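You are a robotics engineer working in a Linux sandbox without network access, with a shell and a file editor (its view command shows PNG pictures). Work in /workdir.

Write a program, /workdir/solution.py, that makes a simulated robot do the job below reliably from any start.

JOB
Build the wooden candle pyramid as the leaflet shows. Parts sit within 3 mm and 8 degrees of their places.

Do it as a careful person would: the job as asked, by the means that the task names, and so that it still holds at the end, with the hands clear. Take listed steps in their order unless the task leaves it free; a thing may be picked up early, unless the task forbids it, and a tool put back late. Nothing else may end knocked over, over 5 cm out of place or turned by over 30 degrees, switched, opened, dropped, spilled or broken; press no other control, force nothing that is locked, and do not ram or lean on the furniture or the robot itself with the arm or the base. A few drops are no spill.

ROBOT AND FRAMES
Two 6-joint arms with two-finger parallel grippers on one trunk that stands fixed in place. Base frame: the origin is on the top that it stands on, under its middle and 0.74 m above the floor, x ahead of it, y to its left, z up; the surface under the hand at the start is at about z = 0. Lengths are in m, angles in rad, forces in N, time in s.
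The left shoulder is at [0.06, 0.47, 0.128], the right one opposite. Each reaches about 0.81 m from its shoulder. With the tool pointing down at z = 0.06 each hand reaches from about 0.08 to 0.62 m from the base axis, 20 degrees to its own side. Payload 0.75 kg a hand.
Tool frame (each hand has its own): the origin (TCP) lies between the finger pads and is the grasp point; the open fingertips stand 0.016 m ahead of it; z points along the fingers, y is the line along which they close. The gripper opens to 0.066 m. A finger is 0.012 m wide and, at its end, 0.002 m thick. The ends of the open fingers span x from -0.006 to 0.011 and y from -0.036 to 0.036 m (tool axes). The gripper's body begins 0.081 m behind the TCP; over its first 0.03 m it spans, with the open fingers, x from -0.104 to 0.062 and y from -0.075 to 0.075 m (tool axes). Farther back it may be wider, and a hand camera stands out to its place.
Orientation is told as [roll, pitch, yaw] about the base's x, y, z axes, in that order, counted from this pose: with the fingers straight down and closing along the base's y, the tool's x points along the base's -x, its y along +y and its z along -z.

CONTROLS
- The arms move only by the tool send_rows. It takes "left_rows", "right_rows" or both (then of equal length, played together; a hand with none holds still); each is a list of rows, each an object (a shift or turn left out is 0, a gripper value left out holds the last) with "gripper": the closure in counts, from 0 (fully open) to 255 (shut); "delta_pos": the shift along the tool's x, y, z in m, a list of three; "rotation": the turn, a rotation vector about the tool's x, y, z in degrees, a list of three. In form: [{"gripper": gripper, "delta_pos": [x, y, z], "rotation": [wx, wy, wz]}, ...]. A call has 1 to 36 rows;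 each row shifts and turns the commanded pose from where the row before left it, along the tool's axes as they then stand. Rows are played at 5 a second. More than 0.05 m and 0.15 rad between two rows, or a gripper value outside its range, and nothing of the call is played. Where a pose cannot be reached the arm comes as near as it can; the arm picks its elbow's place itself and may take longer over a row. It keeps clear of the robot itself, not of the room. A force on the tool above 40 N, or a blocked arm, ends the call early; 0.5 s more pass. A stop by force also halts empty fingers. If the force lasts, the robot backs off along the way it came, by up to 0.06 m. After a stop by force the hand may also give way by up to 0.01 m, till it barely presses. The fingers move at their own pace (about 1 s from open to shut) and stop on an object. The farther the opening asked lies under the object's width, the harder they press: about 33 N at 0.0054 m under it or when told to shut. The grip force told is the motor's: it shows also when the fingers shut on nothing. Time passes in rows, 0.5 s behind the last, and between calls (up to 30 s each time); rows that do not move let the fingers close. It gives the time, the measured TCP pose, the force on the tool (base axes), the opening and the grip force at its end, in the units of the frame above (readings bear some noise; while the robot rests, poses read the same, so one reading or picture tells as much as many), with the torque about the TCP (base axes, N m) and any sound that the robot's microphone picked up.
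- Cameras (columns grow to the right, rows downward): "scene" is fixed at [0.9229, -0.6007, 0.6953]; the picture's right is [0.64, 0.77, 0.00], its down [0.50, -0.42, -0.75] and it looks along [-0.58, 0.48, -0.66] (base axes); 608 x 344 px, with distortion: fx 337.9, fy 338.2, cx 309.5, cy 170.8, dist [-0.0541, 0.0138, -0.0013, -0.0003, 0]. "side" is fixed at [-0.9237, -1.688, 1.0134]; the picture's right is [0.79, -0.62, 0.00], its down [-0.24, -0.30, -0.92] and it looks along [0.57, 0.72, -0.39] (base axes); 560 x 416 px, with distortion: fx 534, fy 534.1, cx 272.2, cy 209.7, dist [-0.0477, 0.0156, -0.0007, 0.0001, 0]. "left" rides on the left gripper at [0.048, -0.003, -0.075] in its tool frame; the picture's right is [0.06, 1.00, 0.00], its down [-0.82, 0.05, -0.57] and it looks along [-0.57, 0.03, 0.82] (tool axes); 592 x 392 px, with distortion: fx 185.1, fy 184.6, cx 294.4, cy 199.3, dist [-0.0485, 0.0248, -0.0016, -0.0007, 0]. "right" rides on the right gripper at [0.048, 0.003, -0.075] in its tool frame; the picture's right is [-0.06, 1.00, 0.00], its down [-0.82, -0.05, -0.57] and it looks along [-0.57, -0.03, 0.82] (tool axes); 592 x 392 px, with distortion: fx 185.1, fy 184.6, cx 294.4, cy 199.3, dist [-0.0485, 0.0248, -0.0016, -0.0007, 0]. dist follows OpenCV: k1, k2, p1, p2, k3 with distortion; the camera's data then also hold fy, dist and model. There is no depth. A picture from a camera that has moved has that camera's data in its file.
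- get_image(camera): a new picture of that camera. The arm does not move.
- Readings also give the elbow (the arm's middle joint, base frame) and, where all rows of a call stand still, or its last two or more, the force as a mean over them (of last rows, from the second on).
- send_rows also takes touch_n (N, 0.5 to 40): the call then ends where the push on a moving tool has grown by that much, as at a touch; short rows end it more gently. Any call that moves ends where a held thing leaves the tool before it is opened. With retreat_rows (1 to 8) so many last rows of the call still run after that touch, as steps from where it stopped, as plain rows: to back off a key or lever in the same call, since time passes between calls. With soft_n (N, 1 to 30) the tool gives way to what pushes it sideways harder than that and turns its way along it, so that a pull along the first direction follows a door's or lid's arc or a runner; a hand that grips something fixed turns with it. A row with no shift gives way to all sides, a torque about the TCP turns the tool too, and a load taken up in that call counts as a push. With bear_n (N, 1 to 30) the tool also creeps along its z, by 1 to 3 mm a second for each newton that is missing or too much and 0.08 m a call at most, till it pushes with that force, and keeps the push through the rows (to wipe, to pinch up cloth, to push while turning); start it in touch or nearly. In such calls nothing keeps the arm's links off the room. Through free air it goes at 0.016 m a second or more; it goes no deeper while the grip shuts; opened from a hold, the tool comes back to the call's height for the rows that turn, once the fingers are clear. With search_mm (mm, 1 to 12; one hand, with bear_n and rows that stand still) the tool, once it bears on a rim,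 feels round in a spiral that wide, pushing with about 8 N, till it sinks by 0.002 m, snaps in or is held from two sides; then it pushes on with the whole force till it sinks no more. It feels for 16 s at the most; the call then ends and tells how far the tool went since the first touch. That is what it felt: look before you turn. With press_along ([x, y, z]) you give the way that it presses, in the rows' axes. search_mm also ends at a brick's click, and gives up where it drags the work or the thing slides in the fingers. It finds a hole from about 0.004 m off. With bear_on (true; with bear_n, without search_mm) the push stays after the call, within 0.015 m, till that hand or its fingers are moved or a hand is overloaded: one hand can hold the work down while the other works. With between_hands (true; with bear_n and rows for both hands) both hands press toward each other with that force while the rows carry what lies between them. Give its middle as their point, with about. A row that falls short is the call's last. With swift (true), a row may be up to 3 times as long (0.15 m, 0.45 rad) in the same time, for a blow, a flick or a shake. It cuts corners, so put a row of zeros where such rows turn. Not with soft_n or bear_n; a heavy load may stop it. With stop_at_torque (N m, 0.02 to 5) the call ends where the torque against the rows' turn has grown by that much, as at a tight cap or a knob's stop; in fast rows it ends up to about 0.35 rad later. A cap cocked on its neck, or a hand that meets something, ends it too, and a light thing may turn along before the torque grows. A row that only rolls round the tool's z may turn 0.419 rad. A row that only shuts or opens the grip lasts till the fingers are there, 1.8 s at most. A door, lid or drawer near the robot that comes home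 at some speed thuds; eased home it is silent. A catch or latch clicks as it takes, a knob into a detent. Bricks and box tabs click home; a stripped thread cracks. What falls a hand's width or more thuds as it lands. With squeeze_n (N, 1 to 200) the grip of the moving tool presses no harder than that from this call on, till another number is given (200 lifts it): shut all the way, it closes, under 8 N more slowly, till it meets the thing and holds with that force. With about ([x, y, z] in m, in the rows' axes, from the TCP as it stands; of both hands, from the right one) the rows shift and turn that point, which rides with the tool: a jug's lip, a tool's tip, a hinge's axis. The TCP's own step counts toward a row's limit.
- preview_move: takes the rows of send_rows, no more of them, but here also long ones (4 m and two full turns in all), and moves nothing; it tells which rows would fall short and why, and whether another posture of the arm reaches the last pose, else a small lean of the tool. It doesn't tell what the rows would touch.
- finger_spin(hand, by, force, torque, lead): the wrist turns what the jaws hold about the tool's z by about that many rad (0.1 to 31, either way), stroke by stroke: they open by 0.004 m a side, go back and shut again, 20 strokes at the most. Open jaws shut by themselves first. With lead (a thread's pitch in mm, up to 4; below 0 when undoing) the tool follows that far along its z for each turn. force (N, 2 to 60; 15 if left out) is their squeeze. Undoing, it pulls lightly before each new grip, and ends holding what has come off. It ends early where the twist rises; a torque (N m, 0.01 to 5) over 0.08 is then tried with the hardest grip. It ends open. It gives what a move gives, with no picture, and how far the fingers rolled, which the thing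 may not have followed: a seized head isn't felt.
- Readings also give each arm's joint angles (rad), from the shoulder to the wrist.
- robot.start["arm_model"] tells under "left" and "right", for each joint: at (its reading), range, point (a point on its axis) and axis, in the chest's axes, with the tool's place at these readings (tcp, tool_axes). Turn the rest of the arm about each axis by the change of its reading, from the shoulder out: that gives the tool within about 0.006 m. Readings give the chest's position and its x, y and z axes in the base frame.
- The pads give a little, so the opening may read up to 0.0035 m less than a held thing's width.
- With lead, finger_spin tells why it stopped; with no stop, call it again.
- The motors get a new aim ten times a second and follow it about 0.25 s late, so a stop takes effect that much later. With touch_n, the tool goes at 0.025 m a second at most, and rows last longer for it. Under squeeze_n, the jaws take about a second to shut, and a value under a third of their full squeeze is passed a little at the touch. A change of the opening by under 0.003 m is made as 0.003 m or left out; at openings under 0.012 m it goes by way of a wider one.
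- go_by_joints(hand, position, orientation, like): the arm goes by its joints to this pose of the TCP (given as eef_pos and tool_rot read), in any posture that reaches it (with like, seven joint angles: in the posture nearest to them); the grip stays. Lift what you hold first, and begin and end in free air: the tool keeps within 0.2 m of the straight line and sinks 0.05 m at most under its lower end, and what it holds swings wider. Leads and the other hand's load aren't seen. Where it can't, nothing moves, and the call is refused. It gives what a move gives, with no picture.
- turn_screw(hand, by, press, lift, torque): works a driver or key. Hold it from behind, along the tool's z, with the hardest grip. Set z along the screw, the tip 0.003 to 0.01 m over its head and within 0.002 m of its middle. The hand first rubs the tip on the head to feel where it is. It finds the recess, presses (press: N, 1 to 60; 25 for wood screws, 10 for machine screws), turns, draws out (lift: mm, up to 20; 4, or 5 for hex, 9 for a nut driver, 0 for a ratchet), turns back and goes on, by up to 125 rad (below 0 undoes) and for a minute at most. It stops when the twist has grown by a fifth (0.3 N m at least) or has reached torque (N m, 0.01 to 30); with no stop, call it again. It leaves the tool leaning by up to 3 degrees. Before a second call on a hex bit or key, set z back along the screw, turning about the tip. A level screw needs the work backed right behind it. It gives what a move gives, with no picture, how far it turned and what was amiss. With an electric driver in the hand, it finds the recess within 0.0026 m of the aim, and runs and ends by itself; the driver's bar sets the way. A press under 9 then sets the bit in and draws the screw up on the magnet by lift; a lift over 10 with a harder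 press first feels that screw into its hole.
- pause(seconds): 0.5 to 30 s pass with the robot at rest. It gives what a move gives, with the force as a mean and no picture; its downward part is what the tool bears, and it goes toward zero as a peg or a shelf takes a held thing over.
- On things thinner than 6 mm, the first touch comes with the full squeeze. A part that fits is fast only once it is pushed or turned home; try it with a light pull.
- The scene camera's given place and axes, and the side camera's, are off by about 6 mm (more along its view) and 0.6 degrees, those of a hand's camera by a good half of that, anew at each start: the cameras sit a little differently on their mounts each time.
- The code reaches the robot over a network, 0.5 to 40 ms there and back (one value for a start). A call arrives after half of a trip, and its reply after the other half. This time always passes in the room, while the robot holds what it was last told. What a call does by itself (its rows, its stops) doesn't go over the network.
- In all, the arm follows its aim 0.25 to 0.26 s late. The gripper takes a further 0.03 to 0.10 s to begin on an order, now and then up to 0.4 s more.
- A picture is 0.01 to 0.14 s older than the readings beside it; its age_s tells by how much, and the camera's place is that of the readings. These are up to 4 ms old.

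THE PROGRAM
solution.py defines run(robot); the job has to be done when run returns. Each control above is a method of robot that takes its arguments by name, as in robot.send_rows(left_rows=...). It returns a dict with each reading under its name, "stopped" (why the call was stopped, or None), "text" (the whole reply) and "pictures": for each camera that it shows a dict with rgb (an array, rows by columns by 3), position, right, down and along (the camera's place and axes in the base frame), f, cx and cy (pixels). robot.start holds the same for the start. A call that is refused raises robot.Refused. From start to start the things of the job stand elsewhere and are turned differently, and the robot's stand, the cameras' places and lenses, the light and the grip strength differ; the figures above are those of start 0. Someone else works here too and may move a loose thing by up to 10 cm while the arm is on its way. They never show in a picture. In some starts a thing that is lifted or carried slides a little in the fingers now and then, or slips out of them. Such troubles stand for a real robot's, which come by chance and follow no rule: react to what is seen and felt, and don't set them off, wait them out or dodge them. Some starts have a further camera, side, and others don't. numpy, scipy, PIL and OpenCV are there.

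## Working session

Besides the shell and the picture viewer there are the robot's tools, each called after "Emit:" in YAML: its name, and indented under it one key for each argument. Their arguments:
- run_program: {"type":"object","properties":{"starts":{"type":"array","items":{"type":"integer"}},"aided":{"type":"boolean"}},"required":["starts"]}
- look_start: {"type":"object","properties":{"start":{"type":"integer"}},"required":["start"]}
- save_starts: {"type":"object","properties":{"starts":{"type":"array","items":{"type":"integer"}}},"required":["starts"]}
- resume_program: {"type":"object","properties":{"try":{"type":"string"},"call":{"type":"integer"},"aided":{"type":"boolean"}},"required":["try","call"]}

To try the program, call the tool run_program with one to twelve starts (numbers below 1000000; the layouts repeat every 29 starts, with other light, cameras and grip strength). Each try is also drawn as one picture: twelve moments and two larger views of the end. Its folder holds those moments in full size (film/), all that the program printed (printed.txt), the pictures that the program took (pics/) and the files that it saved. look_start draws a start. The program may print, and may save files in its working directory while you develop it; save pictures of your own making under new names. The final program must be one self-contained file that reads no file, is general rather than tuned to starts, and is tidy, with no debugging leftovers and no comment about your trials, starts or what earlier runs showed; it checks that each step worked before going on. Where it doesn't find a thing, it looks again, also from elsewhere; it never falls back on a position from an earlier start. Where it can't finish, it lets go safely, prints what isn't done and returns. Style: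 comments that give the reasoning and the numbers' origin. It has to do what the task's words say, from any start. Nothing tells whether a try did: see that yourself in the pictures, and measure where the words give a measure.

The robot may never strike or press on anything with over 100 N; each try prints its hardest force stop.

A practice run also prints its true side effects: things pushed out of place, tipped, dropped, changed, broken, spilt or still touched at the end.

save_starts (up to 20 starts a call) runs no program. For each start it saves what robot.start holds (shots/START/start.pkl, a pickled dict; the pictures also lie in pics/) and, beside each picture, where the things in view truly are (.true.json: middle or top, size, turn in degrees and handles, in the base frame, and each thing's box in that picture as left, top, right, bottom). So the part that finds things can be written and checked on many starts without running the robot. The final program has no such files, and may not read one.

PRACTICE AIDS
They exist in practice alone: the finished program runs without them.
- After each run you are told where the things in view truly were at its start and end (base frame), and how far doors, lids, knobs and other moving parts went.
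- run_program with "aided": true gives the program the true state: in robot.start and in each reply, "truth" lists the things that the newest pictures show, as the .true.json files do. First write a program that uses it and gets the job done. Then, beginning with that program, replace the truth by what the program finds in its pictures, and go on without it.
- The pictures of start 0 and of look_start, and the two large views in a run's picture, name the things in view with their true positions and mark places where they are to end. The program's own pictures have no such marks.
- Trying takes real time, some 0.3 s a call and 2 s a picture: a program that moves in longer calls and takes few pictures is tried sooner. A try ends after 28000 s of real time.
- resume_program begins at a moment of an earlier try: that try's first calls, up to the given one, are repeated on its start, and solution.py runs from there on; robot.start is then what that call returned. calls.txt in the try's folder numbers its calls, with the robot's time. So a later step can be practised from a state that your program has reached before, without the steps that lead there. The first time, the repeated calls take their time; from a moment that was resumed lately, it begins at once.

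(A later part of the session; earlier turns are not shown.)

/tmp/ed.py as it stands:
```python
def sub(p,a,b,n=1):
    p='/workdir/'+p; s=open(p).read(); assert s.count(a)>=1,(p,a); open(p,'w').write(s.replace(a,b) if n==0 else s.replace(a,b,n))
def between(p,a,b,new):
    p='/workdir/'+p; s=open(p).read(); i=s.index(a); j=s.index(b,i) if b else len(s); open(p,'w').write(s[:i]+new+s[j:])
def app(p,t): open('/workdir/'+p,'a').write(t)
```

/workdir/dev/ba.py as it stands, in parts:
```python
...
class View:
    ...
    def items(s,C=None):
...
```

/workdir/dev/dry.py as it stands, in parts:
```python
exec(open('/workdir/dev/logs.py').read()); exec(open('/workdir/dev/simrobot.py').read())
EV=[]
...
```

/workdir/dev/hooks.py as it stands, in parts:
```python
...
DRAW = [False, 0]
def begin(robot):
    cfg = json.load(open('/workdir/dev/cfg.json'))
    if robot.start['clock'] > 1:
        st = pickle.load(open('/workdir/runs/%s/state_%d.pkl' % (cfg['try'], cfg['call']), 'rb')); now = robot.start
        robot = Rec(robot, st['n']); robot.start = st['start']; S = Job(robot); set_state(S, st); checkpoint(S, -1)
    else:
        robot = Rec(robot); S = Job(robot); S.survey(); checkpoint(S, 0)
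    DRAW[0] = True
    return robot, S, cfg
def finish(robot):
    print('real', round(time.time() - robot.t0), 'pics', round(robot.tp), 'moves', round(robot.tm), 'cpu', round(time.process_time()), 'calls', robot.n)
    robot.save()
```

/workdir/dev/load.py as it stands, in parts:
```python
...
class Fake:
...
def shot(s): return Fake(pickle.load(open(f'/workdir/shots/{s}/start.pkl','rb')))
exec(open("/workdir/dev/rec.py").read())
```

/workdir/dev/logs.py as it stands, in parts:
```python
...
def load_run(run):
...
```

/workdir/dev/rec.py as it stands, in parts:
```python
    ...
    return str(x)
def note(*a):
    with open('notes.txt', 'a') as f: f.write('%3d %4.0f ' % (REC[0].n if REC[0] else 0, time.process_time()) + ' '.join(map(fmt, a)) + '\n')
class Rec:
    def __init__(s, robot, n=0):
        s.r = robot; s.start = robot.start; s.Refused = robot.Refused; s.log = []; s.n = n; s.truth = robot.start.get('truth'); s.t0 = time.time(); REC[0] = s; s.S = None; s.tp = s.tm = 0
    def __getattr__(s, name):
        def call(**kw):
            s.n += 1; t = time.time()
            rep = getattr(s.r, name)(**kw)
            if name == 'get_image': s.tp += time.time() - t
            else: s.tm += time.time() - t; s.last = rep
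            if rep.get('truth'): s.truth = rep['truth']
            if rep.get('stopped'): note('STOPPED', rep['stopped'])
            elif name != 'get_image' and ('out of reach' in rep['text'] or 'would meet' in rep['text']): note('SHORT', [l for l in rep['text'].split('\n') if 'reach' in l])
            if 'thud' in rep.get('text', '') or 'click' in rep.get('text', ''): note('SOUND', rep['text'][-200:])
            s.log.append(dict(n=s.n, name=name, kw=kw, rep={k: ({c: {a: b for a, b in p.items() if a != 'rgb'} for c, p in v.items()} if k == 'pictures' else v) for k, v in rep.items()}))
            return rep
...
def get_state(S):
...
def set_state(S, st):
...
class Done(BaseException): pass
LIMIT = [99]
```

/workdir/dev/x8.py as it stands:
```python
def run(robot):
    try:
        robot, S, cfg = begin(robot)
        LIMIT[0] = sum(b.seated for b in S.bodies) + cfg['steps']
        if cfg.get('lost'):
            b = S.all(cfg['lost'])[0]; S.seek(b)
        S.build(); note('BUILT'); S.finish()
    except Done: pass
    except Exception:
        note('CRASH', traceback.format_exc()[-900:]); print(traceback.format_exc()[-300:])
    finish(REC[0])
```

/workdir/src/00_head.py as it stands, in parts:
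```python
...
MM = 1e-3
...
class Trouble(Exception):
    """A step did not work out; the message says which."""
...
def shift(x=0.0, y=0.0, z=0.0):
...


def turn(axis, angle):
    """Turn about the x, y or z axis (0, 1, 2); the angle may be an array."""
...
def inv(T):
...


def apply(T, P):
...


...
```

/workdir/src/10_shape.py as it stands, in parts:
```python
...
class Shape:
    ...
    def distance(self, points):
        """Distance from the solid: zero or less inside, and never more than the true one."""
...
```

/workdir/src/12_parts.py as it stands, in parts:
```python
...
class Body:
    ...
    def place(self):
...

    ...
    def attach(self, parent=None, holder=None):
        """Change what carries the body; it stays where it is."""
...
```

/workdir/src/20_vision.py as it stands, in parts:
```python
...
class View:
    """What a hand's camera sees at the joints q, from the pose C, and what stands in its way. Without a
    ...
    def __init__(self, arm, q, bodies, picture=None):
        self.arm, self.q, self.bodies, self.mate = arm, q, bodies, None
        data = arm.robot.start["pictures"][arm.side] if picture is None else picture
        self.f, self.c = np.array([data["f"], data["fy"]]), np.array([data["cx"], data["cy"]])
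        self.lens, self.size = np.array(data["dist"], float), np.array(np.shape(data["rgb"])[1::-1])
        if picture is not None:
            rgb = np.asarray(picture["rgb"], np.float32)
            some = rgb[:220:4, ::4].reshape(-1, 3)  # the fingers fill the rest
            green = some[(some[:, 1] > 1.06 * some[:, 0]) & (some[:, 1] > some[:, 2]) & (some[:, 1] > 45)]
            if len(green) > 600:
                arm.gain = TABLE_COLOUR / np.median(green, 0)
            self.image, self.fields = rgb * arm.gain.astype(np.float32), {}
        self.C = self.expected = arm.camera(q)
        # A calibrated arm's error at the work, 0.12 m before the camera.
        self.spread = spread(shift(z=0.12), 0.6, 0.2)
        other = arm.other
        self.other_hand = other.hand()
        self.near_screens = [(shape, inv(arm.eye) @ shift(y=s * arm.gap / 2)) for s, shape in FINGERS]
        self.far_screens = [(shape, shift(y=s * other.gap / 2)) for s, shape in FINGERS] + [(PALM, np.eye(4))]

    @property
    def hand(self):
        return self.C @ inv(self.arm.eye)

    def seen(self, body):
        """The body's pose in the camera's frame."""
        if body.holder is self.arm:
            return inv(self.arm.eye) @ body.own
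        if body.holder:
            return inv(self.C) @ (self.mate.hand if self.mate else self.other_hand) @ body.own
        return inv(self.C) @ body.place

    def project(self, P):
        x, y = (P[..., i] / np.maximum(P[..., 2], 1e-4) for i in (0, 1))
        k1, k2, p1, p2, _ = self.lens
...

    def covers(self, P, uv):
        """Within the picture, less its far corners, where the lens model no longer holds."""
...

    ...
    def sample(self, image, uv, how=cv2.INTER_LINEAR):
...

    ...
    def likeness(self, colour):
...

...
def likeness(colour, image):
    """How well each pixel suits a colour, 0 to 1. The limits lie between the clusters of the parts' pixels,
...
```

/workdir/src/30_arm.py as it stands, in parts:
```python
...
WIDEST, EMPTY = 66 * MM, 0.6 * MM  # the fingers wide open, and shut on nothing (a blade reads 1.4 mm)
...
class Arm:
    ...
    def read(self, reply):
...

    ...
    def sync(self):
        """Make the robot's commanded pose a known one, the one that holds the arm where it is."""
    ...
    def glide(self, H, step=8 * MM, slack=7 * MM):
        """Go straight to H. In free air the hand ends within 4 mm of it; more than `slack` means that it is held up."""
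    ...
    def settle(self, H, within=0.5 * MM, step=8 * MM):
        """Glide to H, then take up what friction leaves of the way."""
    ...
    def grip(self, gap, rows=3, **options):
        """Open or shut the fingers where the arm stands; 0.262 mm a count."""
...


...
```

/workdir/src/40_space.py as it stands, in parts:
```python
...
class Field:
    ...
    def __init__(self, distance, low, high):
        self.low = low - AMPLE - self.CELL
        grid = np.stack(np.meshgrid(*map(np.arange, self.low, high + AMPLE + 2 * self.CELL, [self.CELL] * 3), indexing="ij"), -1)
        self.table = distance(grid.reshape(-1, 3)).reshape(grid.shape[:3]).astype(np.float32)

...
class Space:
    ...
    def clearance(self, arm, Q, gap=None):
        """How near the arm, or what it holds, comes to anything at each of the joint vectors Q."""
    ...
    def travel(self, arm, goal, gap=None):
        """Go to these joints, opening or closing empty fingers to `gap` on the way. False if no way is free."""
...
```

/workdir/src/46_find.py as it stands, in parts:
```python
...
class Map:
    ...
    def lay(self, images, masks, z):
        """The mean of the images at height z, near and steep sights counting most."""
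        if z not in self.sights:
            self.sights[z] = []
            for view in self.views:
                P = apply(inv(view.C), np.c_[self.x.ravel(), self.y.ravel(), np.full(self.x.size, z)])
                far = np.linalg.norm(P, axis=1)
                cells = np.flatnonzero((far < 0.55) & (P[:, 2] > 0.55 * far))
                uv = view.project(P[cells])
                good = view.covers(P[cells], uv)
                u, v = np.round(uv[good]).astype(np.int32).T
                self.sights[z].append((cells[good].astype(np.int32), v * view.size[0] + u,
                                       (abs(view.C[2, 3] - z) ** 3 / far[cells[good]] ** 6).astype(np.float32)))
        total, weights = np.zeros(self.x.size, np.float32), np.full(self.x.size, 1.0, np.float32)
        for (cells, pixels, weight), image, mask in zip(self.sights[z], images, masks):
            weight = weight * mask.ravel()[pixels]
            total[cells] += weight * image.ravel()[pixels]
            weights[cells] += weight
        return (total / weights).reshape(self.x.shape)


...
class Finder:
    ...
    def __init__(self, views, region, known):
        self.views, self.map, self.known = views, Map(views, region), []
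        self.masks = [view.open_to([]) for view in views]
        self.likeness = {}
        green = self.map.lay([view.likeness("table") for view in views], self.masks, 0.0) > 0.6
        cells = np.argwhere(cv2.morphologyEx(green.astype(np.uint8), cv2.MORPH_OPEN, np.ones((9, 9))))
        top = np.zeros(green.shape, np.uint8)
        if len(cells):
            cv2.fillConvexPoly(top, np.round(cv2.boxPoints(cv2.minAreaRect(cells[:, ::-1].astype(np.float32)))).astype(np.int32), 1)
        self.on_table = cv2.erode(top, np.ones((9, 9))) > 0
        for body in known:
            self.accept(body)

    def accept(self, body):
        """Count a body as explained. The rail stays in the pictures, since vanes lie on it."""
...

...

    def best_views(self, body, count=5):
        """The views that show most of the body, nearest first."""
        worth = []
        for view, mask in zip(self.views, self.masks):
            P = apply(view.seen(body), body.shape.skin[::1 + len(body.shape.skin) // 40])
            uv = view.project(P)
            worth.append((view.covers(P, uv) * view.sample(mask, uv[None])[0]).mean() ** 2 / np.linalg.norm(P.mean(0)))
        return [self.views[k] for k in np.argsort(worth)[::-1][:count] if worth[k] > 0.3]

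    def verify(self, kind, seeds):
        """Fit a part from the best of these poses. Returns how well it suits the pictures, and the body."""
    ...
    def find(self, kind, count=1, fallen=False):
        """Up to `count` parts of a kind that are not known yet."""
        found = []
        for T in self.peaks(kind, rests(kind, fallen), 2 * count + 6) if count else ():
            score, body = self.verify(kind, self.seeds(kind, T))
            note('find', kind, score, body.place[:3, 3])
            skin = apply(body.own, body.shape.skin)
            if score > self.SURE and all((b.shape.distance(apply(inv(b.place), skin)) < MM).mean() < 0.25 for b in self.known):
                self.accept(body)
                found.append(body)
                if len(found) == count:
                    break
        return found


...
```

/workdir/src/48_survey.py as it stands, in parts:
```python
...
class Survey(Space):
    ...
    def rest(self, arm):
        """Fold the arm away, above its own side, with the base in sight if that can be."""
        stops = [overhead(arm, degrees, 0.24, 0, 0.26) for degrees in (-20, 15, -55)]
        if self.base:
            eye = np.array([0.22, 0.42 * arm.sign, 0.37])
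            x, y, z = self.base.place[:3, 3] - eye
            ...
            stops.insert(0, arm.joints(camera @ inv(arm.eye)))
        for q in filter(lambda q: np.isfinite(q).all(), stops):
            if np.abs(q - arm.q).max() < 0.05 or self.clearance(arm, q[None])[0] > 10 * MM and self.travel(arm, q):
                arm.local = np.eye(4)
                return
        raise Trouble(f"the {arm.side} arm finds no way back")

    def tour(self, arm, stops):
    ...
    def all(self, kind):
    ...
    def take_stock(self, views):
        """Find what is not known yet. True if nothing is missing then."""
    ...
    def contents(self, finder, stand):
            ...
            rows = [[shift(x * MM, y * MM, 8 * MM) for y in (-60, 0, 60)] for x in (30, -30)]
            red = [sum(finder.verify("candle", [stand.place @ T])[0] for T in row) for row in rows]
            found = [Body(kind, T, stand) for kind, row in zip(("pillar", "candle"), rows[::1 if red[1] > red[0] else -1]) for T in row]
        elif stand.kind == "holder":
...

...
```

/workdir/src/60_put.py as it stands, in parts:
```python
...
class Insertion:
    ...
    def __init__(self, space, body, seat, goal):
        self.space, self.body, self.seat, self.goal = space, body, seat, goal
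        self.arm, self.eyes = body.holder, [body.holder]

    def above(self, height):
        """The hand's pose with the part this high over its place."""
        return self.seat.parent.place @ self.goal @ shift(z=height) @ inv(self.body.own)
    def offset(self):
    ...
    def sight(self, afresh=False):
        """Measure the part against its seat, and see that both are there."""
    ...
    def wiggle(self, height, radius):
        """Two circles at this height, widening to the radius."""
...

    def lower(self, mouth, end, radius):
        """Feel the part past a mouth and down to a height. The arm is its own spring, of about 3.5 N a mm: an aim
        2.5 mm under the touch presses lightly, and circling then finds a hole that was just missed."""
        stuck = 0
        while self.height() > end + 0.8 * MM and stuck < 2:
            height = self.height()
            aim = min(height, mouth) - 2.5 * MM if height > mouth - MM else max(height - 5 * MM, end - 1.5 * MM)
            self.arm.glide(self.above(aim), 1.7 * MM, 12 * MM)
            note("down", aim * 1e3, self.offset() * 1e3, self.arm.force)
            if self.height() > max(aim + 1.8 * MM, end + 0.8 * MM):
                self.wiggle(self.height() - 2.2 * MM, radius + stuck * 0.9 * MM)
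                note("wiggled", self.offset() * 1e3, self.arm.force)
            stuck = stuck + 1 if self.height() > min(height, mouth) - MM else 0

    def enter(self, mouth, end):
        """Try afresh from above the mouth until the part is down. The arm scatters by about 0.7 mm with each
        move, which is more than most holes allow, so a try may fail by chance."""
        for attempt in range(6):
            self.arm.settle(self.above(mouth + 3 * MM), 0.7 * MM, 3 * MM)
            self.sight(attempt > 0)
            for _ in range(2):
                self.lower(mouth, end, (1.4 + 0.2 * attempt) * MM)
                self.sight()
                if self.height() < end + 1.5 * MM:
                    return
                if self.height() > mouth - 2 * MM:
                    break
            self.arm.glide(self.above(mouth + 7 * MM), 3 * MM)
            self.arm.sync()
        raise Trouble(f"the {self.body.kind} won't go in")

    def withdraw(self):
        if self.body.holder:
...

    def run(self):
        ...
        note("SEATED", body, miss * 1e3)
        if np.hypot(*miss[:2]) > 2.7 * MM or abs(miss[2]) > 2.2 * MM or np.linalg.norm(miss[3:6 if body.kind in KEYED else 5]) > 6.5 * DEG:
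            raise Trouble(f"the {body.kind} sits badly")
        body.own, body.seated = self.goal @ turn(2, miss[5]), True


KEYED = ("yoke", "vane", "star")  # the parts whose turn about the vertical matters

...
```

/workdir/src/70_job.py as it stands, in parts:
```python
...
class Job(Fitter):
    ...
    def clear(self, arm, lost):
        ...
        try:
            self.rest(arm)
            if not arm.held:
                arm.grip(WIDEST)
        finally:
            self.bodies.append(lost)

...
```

View /workdir/v/a.png

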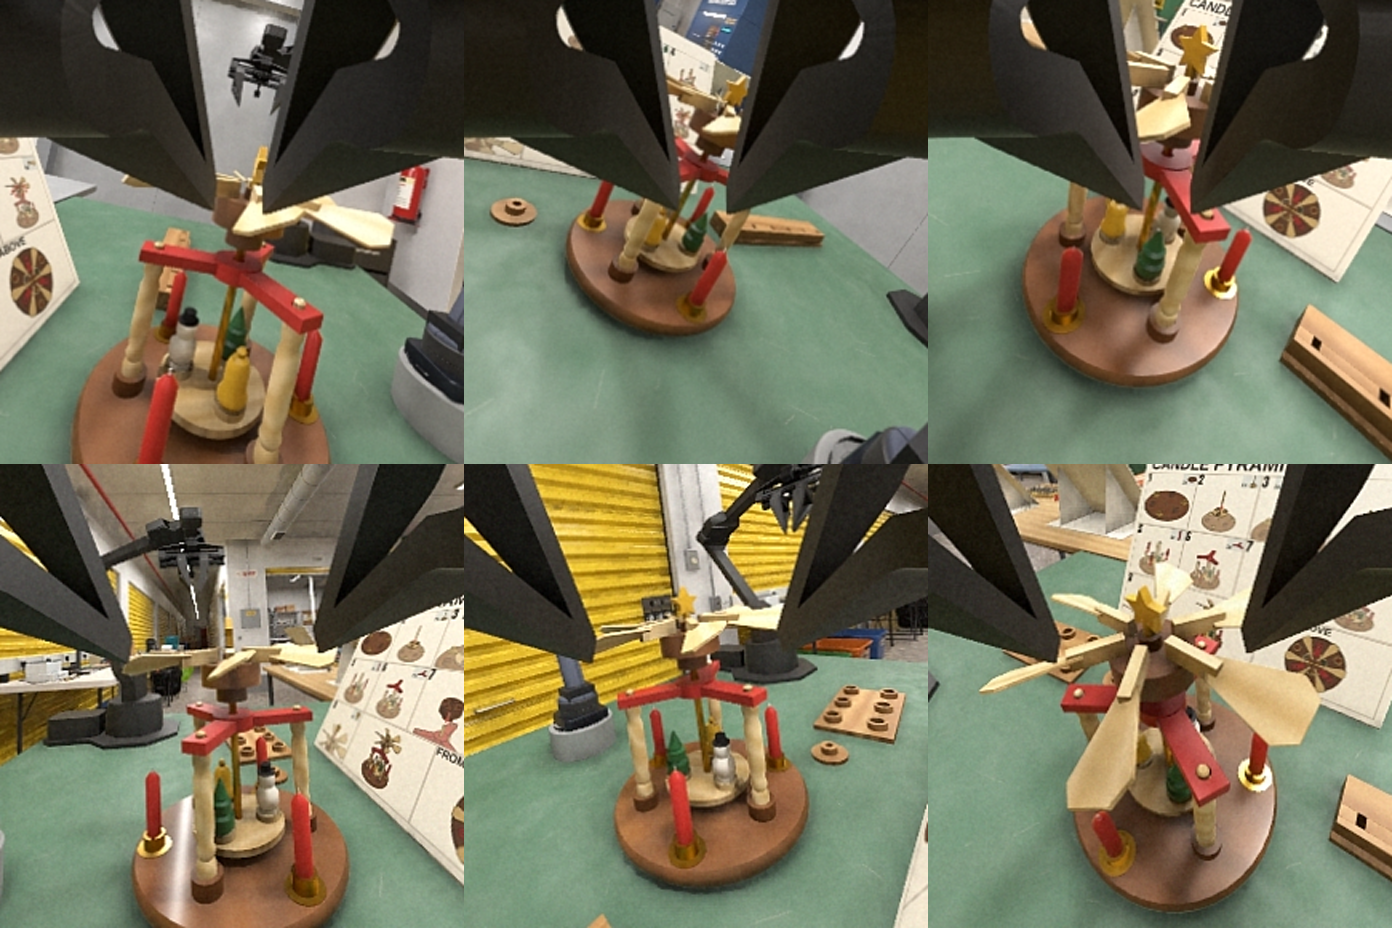

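```bash
cd /workdir && cat > /tmp/e6.py <<'EOF'
exec(open('/tmp/ed.py').read())
sub('src/48_survey.py','''            red = [sum(finder.verify("candle", [stand.place @ T])[0] for T in row) for row in rows]
''','''            red = [finder.colour_at("red", (stand.place @ row @ shift(z=35 * MM))[:, :3, 3]) for row in rows]
            note("rows", *red)
''')
sub('src/46_find.py','''    def best_views(self, body, count=5):''','''    def colour_at(self, colour, points):
        """How well the pictures suit a colour at these points, summed over all that show them."""
        total = 0.0
        for view in self.views:
            P = apply(inv(view.C), points)
            uv = view.project(P)
            total += (view.covers(P, uv) * likeness(colour, view.sample(view.image, uv[None]))).sum()
        return total

    def plausible(self, body):
        """Whether a body rests on the table or on something known, and is inside of neither."""
        skin = apply(body.own, body.shape.skin)
        touching = np.max([(b.shape.distance(apply(inv(b.place), skin)) < 1.5 * MM).mean() for b in self.known] + [0])
        return touching < 0.3 and -4 * MM < skin[:, 2].min() < (np.inf if touching else 5 * MM)

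    def best_views(self, body, count=5):''')
between('src/46_find.py','''            skin = apply(body.own, body.shape.skin)
            if score >''','''                self.accept(body)
                found.append''','''            if score > self.SURE and self.plausible(body):
''')
between('src/60_put.py','    def lower(self, mouth','    def withdraw','''    def lower(self, mouth, end, radius):
        """Feel the part past a mouth and down to a height. The arm is its own spring, of about 3.5 N a mm: an aim
        2.5 mm under the touch presses lightly, and circling then finds a hole that was just missed."""
        stuck = 0
        while self.height() > end + 0.8 * MM and stuck < (1 if self.height() < end + self.doubt else 2):
            height = self.height()
            aim = min(height, mouth) - 2.5 * MM if height > mouth - MM else max(height - 5 * MM, end - 1.5 * MM)
            self.arm.glide(self.above(aim), 1.7 * MM, 12 * MM)
            note("down", aim * 1e3, self.offset() * 1e3, self.arm.force)
            if self.height() > max(aim + 1.8 * MM, end + 0.8 * MM):
                self.wiggle(self.height() - 2.2 * MM, radius + stuck * 0.9 * MM)
                note("wiggled", self.offset() * 1e3, self.arm.force)
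            stuck = stuck + 1 if self.height() > min(height, mouth) - MM else 0

    def enter(self, mouth, end):
        """Try afresh from above the mouth until the part is down. The arm scatters by about 0.7 mm with each
        move, which is more than most holes allow, so a try may fail by chance."""
        for attempt in range(4):
            self.arm.settle(self.above(mouth + 3 * MM), 0.7 * MM, 3 * MM)
            self.sight(attempt > 0)
            for again in (False, True):
                self.lower(mouth, end, (1.4 + 0.3 * attempt) * MM)
                self.sight()
                if self.height() < end + (self.doubt if again else 1.5 * MM):
                    return
                if self.height() > mouth - 2 * MM:
                    break
            self.arm.glide(self.above(mouth + 7 * MM), 3 * MM)
            self.arm.sync()
        raise Trouble(f"the {self.body.kind} won't go in")

''')
sub('src/60_put.py','''        self.arm, self.eyes = body.holder, [body.holder]
''','''        self.arm, self.eyes = body.holder, [body.holder]
        # Heights are measured to 2 mm or so, and under its rim nothing but a hole's floor holds a part up.
        self.doubt = min(seat.mouths[-1] / 2, 3.5 * MM)
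''')
sub('src/60_put.py','abs(miss[2]) > 2.2 * MM','abs(miss[2]) > self.doubt')
sub('src/60_put.py','''        body.own, body.seated = self.goal @ turn(2, miss[5]), True
''','''        body.own, body.seated = self.goal @ turn(2, miss[5]), True
        if body.kind == "hub":  # it can turn on the spindle
            body.attach(parent=self.space.base)
''')
sub('src/48_survey.py','''            if np.abs(q - arm.q).max() < 0.05 or self.clearance(arm, q[None])[0] > 10 * MM and self.travel(arm, q):
                arm.local = np.eye(4)
''','''            if np.abs(q - arm.q).max() < 0.05 or self.clearance(arm, q[None])[0] > 10 * MM and self.travel(arm, q):
                arm.local = np.eye(4)
                if not arm.held and arm.gap < 0.05:
                    arm.grip(WIDEST)  # out of the camera's way
''')
sub('src/70_job.py','''            self.rest(arm)
            if not arm.held:
                arm.grip(WIDEST)
''','''            self.rest(arm)
''')
sub('dev/rec.py',"""            s.n += 1; t = time.time()
""","""            s.n += 1; t = time.time()
            if t - s.t0 > LIMIT[1]: note('TIMEOUT'); raise Done()
""")
sub('dev/rec.py',"LIMIT = [99]","LIMIT = [99, 3300]")
sub('dev/rec.py',"def note(*a):\n","def note(*a):\n    if a[0] == 'TROUBLE' and REC[0] and REC[0].S:\n        pickle.dump(get_state(REC[0].S), open('trouble_%d.pkl' % REC[0].n, 'wb'))\n")
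sub('dev/hooks.py',"    DRAW[0] = True\n","    DRAW[0] = True; robot.S = S\n")
sub('dev/hooks.py',"'calls', robot.n)","'calls', robot.n, 'MB', __import__('resource').getrusage(0).ru_maxrss // 1024)")
sub('dev/x8.py',"print(traceback.format_exc()[-300:])","print(traceback.format_exc()[-60:])")
EOF
python3 /tmp/e6.py; grep -n "seat.parent\|\.parent is" src/70_job.py src/55_take.py | head -20; cat > /tmp/t1.py <<'EOF'
exec(open('/workdir/dev/logs.py').read())
import resource
def note(*a): print(*map(fmt,a)) if a[0]!='find' else None
def survey_views(run):
    S,V,L=load_run(run); st=pickle.load(open(sorted(glob.glob(f'/workdir/runs/{run}/state_*.pkl'),key=lambda f:int(f.split('_')[-1][:-4]))[0],'rb'))
    return S,V,L,st
EOF
cat >> dev/logs.py <<'EOF'
def states(run,kind='state'): return {int(f.split('_')[-1][:-4]):f for f in sorted(glob.glob(f'/workdir/runs/{run}/{kind}_*.pkl'),key=lambda f:int(f.split('_')[-1][:-4]))}
def replay(run,lo,hi,state=None):
    """Job at a saved state, and the views taken in calls lo..hi (cameras from the calibrated arms)."""
    L=pickle.load(open(f'/workdir/runs/{run}/log.pkl','rb')); all_={**states(run),**states(run,'trouble')}
    st=pickle.load(open(all_[state if state else min(states(run))],'rb')); S=Job(Fake(st['start'])); set_state(S,st); V=[]
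    keep=[(a.q,a.gap,a.local) for a in S.arms]
    for a in S.arms: a.local=np.eye(4)
    files=iter(sorted((f for f in glob.glob(f'/workdir/runs/{run}/pics/*.png') if '/000_' not in f),key=lambda f:int(f.split('/')[-1].split('_')[0])))
    for e in L['log']:
        if e['name']=='get_image':
            f=next(files)
            if lo<=e['n']<=hi:
                (c,p),=e['rep']['pictures'].items(); arm=S.arms[c=='right']; v=View(arm,arm.q,S.bodies,dict(p,rgb=cv2.imread(f)[:,:,::-1])); v.n=e['n']; V.append(v)
        else:
            for arm in S.arms: arm.read(e['rep'])
    for a,k in zip(S.arms,keep): a.q,a.gap,a.local=k
    return S,V
EOF
cat > /tmp/t1.py <<'EOF'
exec(open('/workdir/dev/logs.py').read())
import resource
def note(*a): print(*map(fmt,a)) if a[0]!='find' else None
for run in ('028_start33','028_start36'):
    S,V=replay(run,0,81); S.bodies[1:]=[]; t=time.time(); print(S.take_stock(V),time.time()-t,resource.getrusage(0).ru_maxrss//1024)
    print([(b.kind,b.place[:2,3].round(3).tolist()) for b in S.all('pillar')])
EOF
python3 /tmp/t1.py
```

```text
src/70_job.py:55:        angles = bearing(seat.parent.place, arm.shoulder) - bearing(np.eye(4), seat.poses[:, :3, 3])
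src/70_job.py:57:        return abs(angle) > 35 * DEG and any(self.turn_wheel(seat.parent, np.clip(angle, -most * DEG, most * DEG)) for most in (75, 50, 30))
src/70_job.py:131:                body.own, body.parent, body.seated = T, seat.parent, True
src/55_take.py:133:        handles = [body for body in self.all("vane") if body.parent is wheel] or [wheel]
rows 0 41.1
True 22.73733925819397 993
[('pillar', [0.435, 0.273]), ('pillar', [0.422, 0.332]), ('pillar', [0.409, 0.39])]
rows 0 38
True 20.450582265853882 1012
[('pillar', [0.366, 0.268]), ('pillar', [0.359, 0.327]), ('pillar', [0.352, 0.387])]
```

```bash
cd /workdir && cat > /tmp/e8.py <<'EOF'
exec(open('/tmp/ed.py').read())
sub('src/20_vision.py','''            rgb = np.asarray(picture["rgb"], np.float32)
            some = rgb[:220:4, ::4].reshape(-1, 3)  # the fingers fill the rest
''','''            self.rgb = np.array(picture["rgb"], np.uint8)
            some = self.rgb[:220:4, ::4].reshape(-1, 3).astype(float)  # the fingers fill the rest
''')
sub('src/20_vision.py',"self.image = rgb * arm.gain.astype(np.float32)","self.gain = arm.gain.astype(np.float32)")
sub('src/20_vision.py','''    @property
    def hand(self):''','''    @property
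    @functools.lru_cache(6)
    def image(self):
        return self.rgb * self.gain

    @property
    def hand(self):''')
sub('src/46_find.py',"v * view.size[0] + u,","v * int(view.size[0]) + u,")
sub('src/46_find.py',"far[cells[good]] ** 6).astype(np.float32)))","far[cells[good]] ** 6).astype(np.float16)))")
sub('src/46_find.py',"weight = weight * mask.ravel()[pixels]","weight = weight.astype(np.float32) * mask.ravel()[pixels]")
sub('src/40_space.py',"self.table = distance(grid.reshape(-1, 3)).reshape(grid.shape[:3]).astype(np.float32)","self.table = np.array([distance(slab.reshape(-1, 3)).reshape(slab.shape[:2]) for slab in grid], np.float32)")
EOF
python3 /tmp/e8.py; python3 /tmp/t1.py; ./cfg x 0 99
```

```text
rows 0 41.1
True 24.836507320404053 395
[('pillar', [0.435, 0.273]), ('pillar', [0.422, 0.332]), ('pillar', [0.409, 0.39])]
rows 0 38
True 21.73737096786499 411
[('pillar', [0.366, 0.268]), ('pillar', [0.359, 0.327]), ('pillar', [0.352, 0.387])]
```

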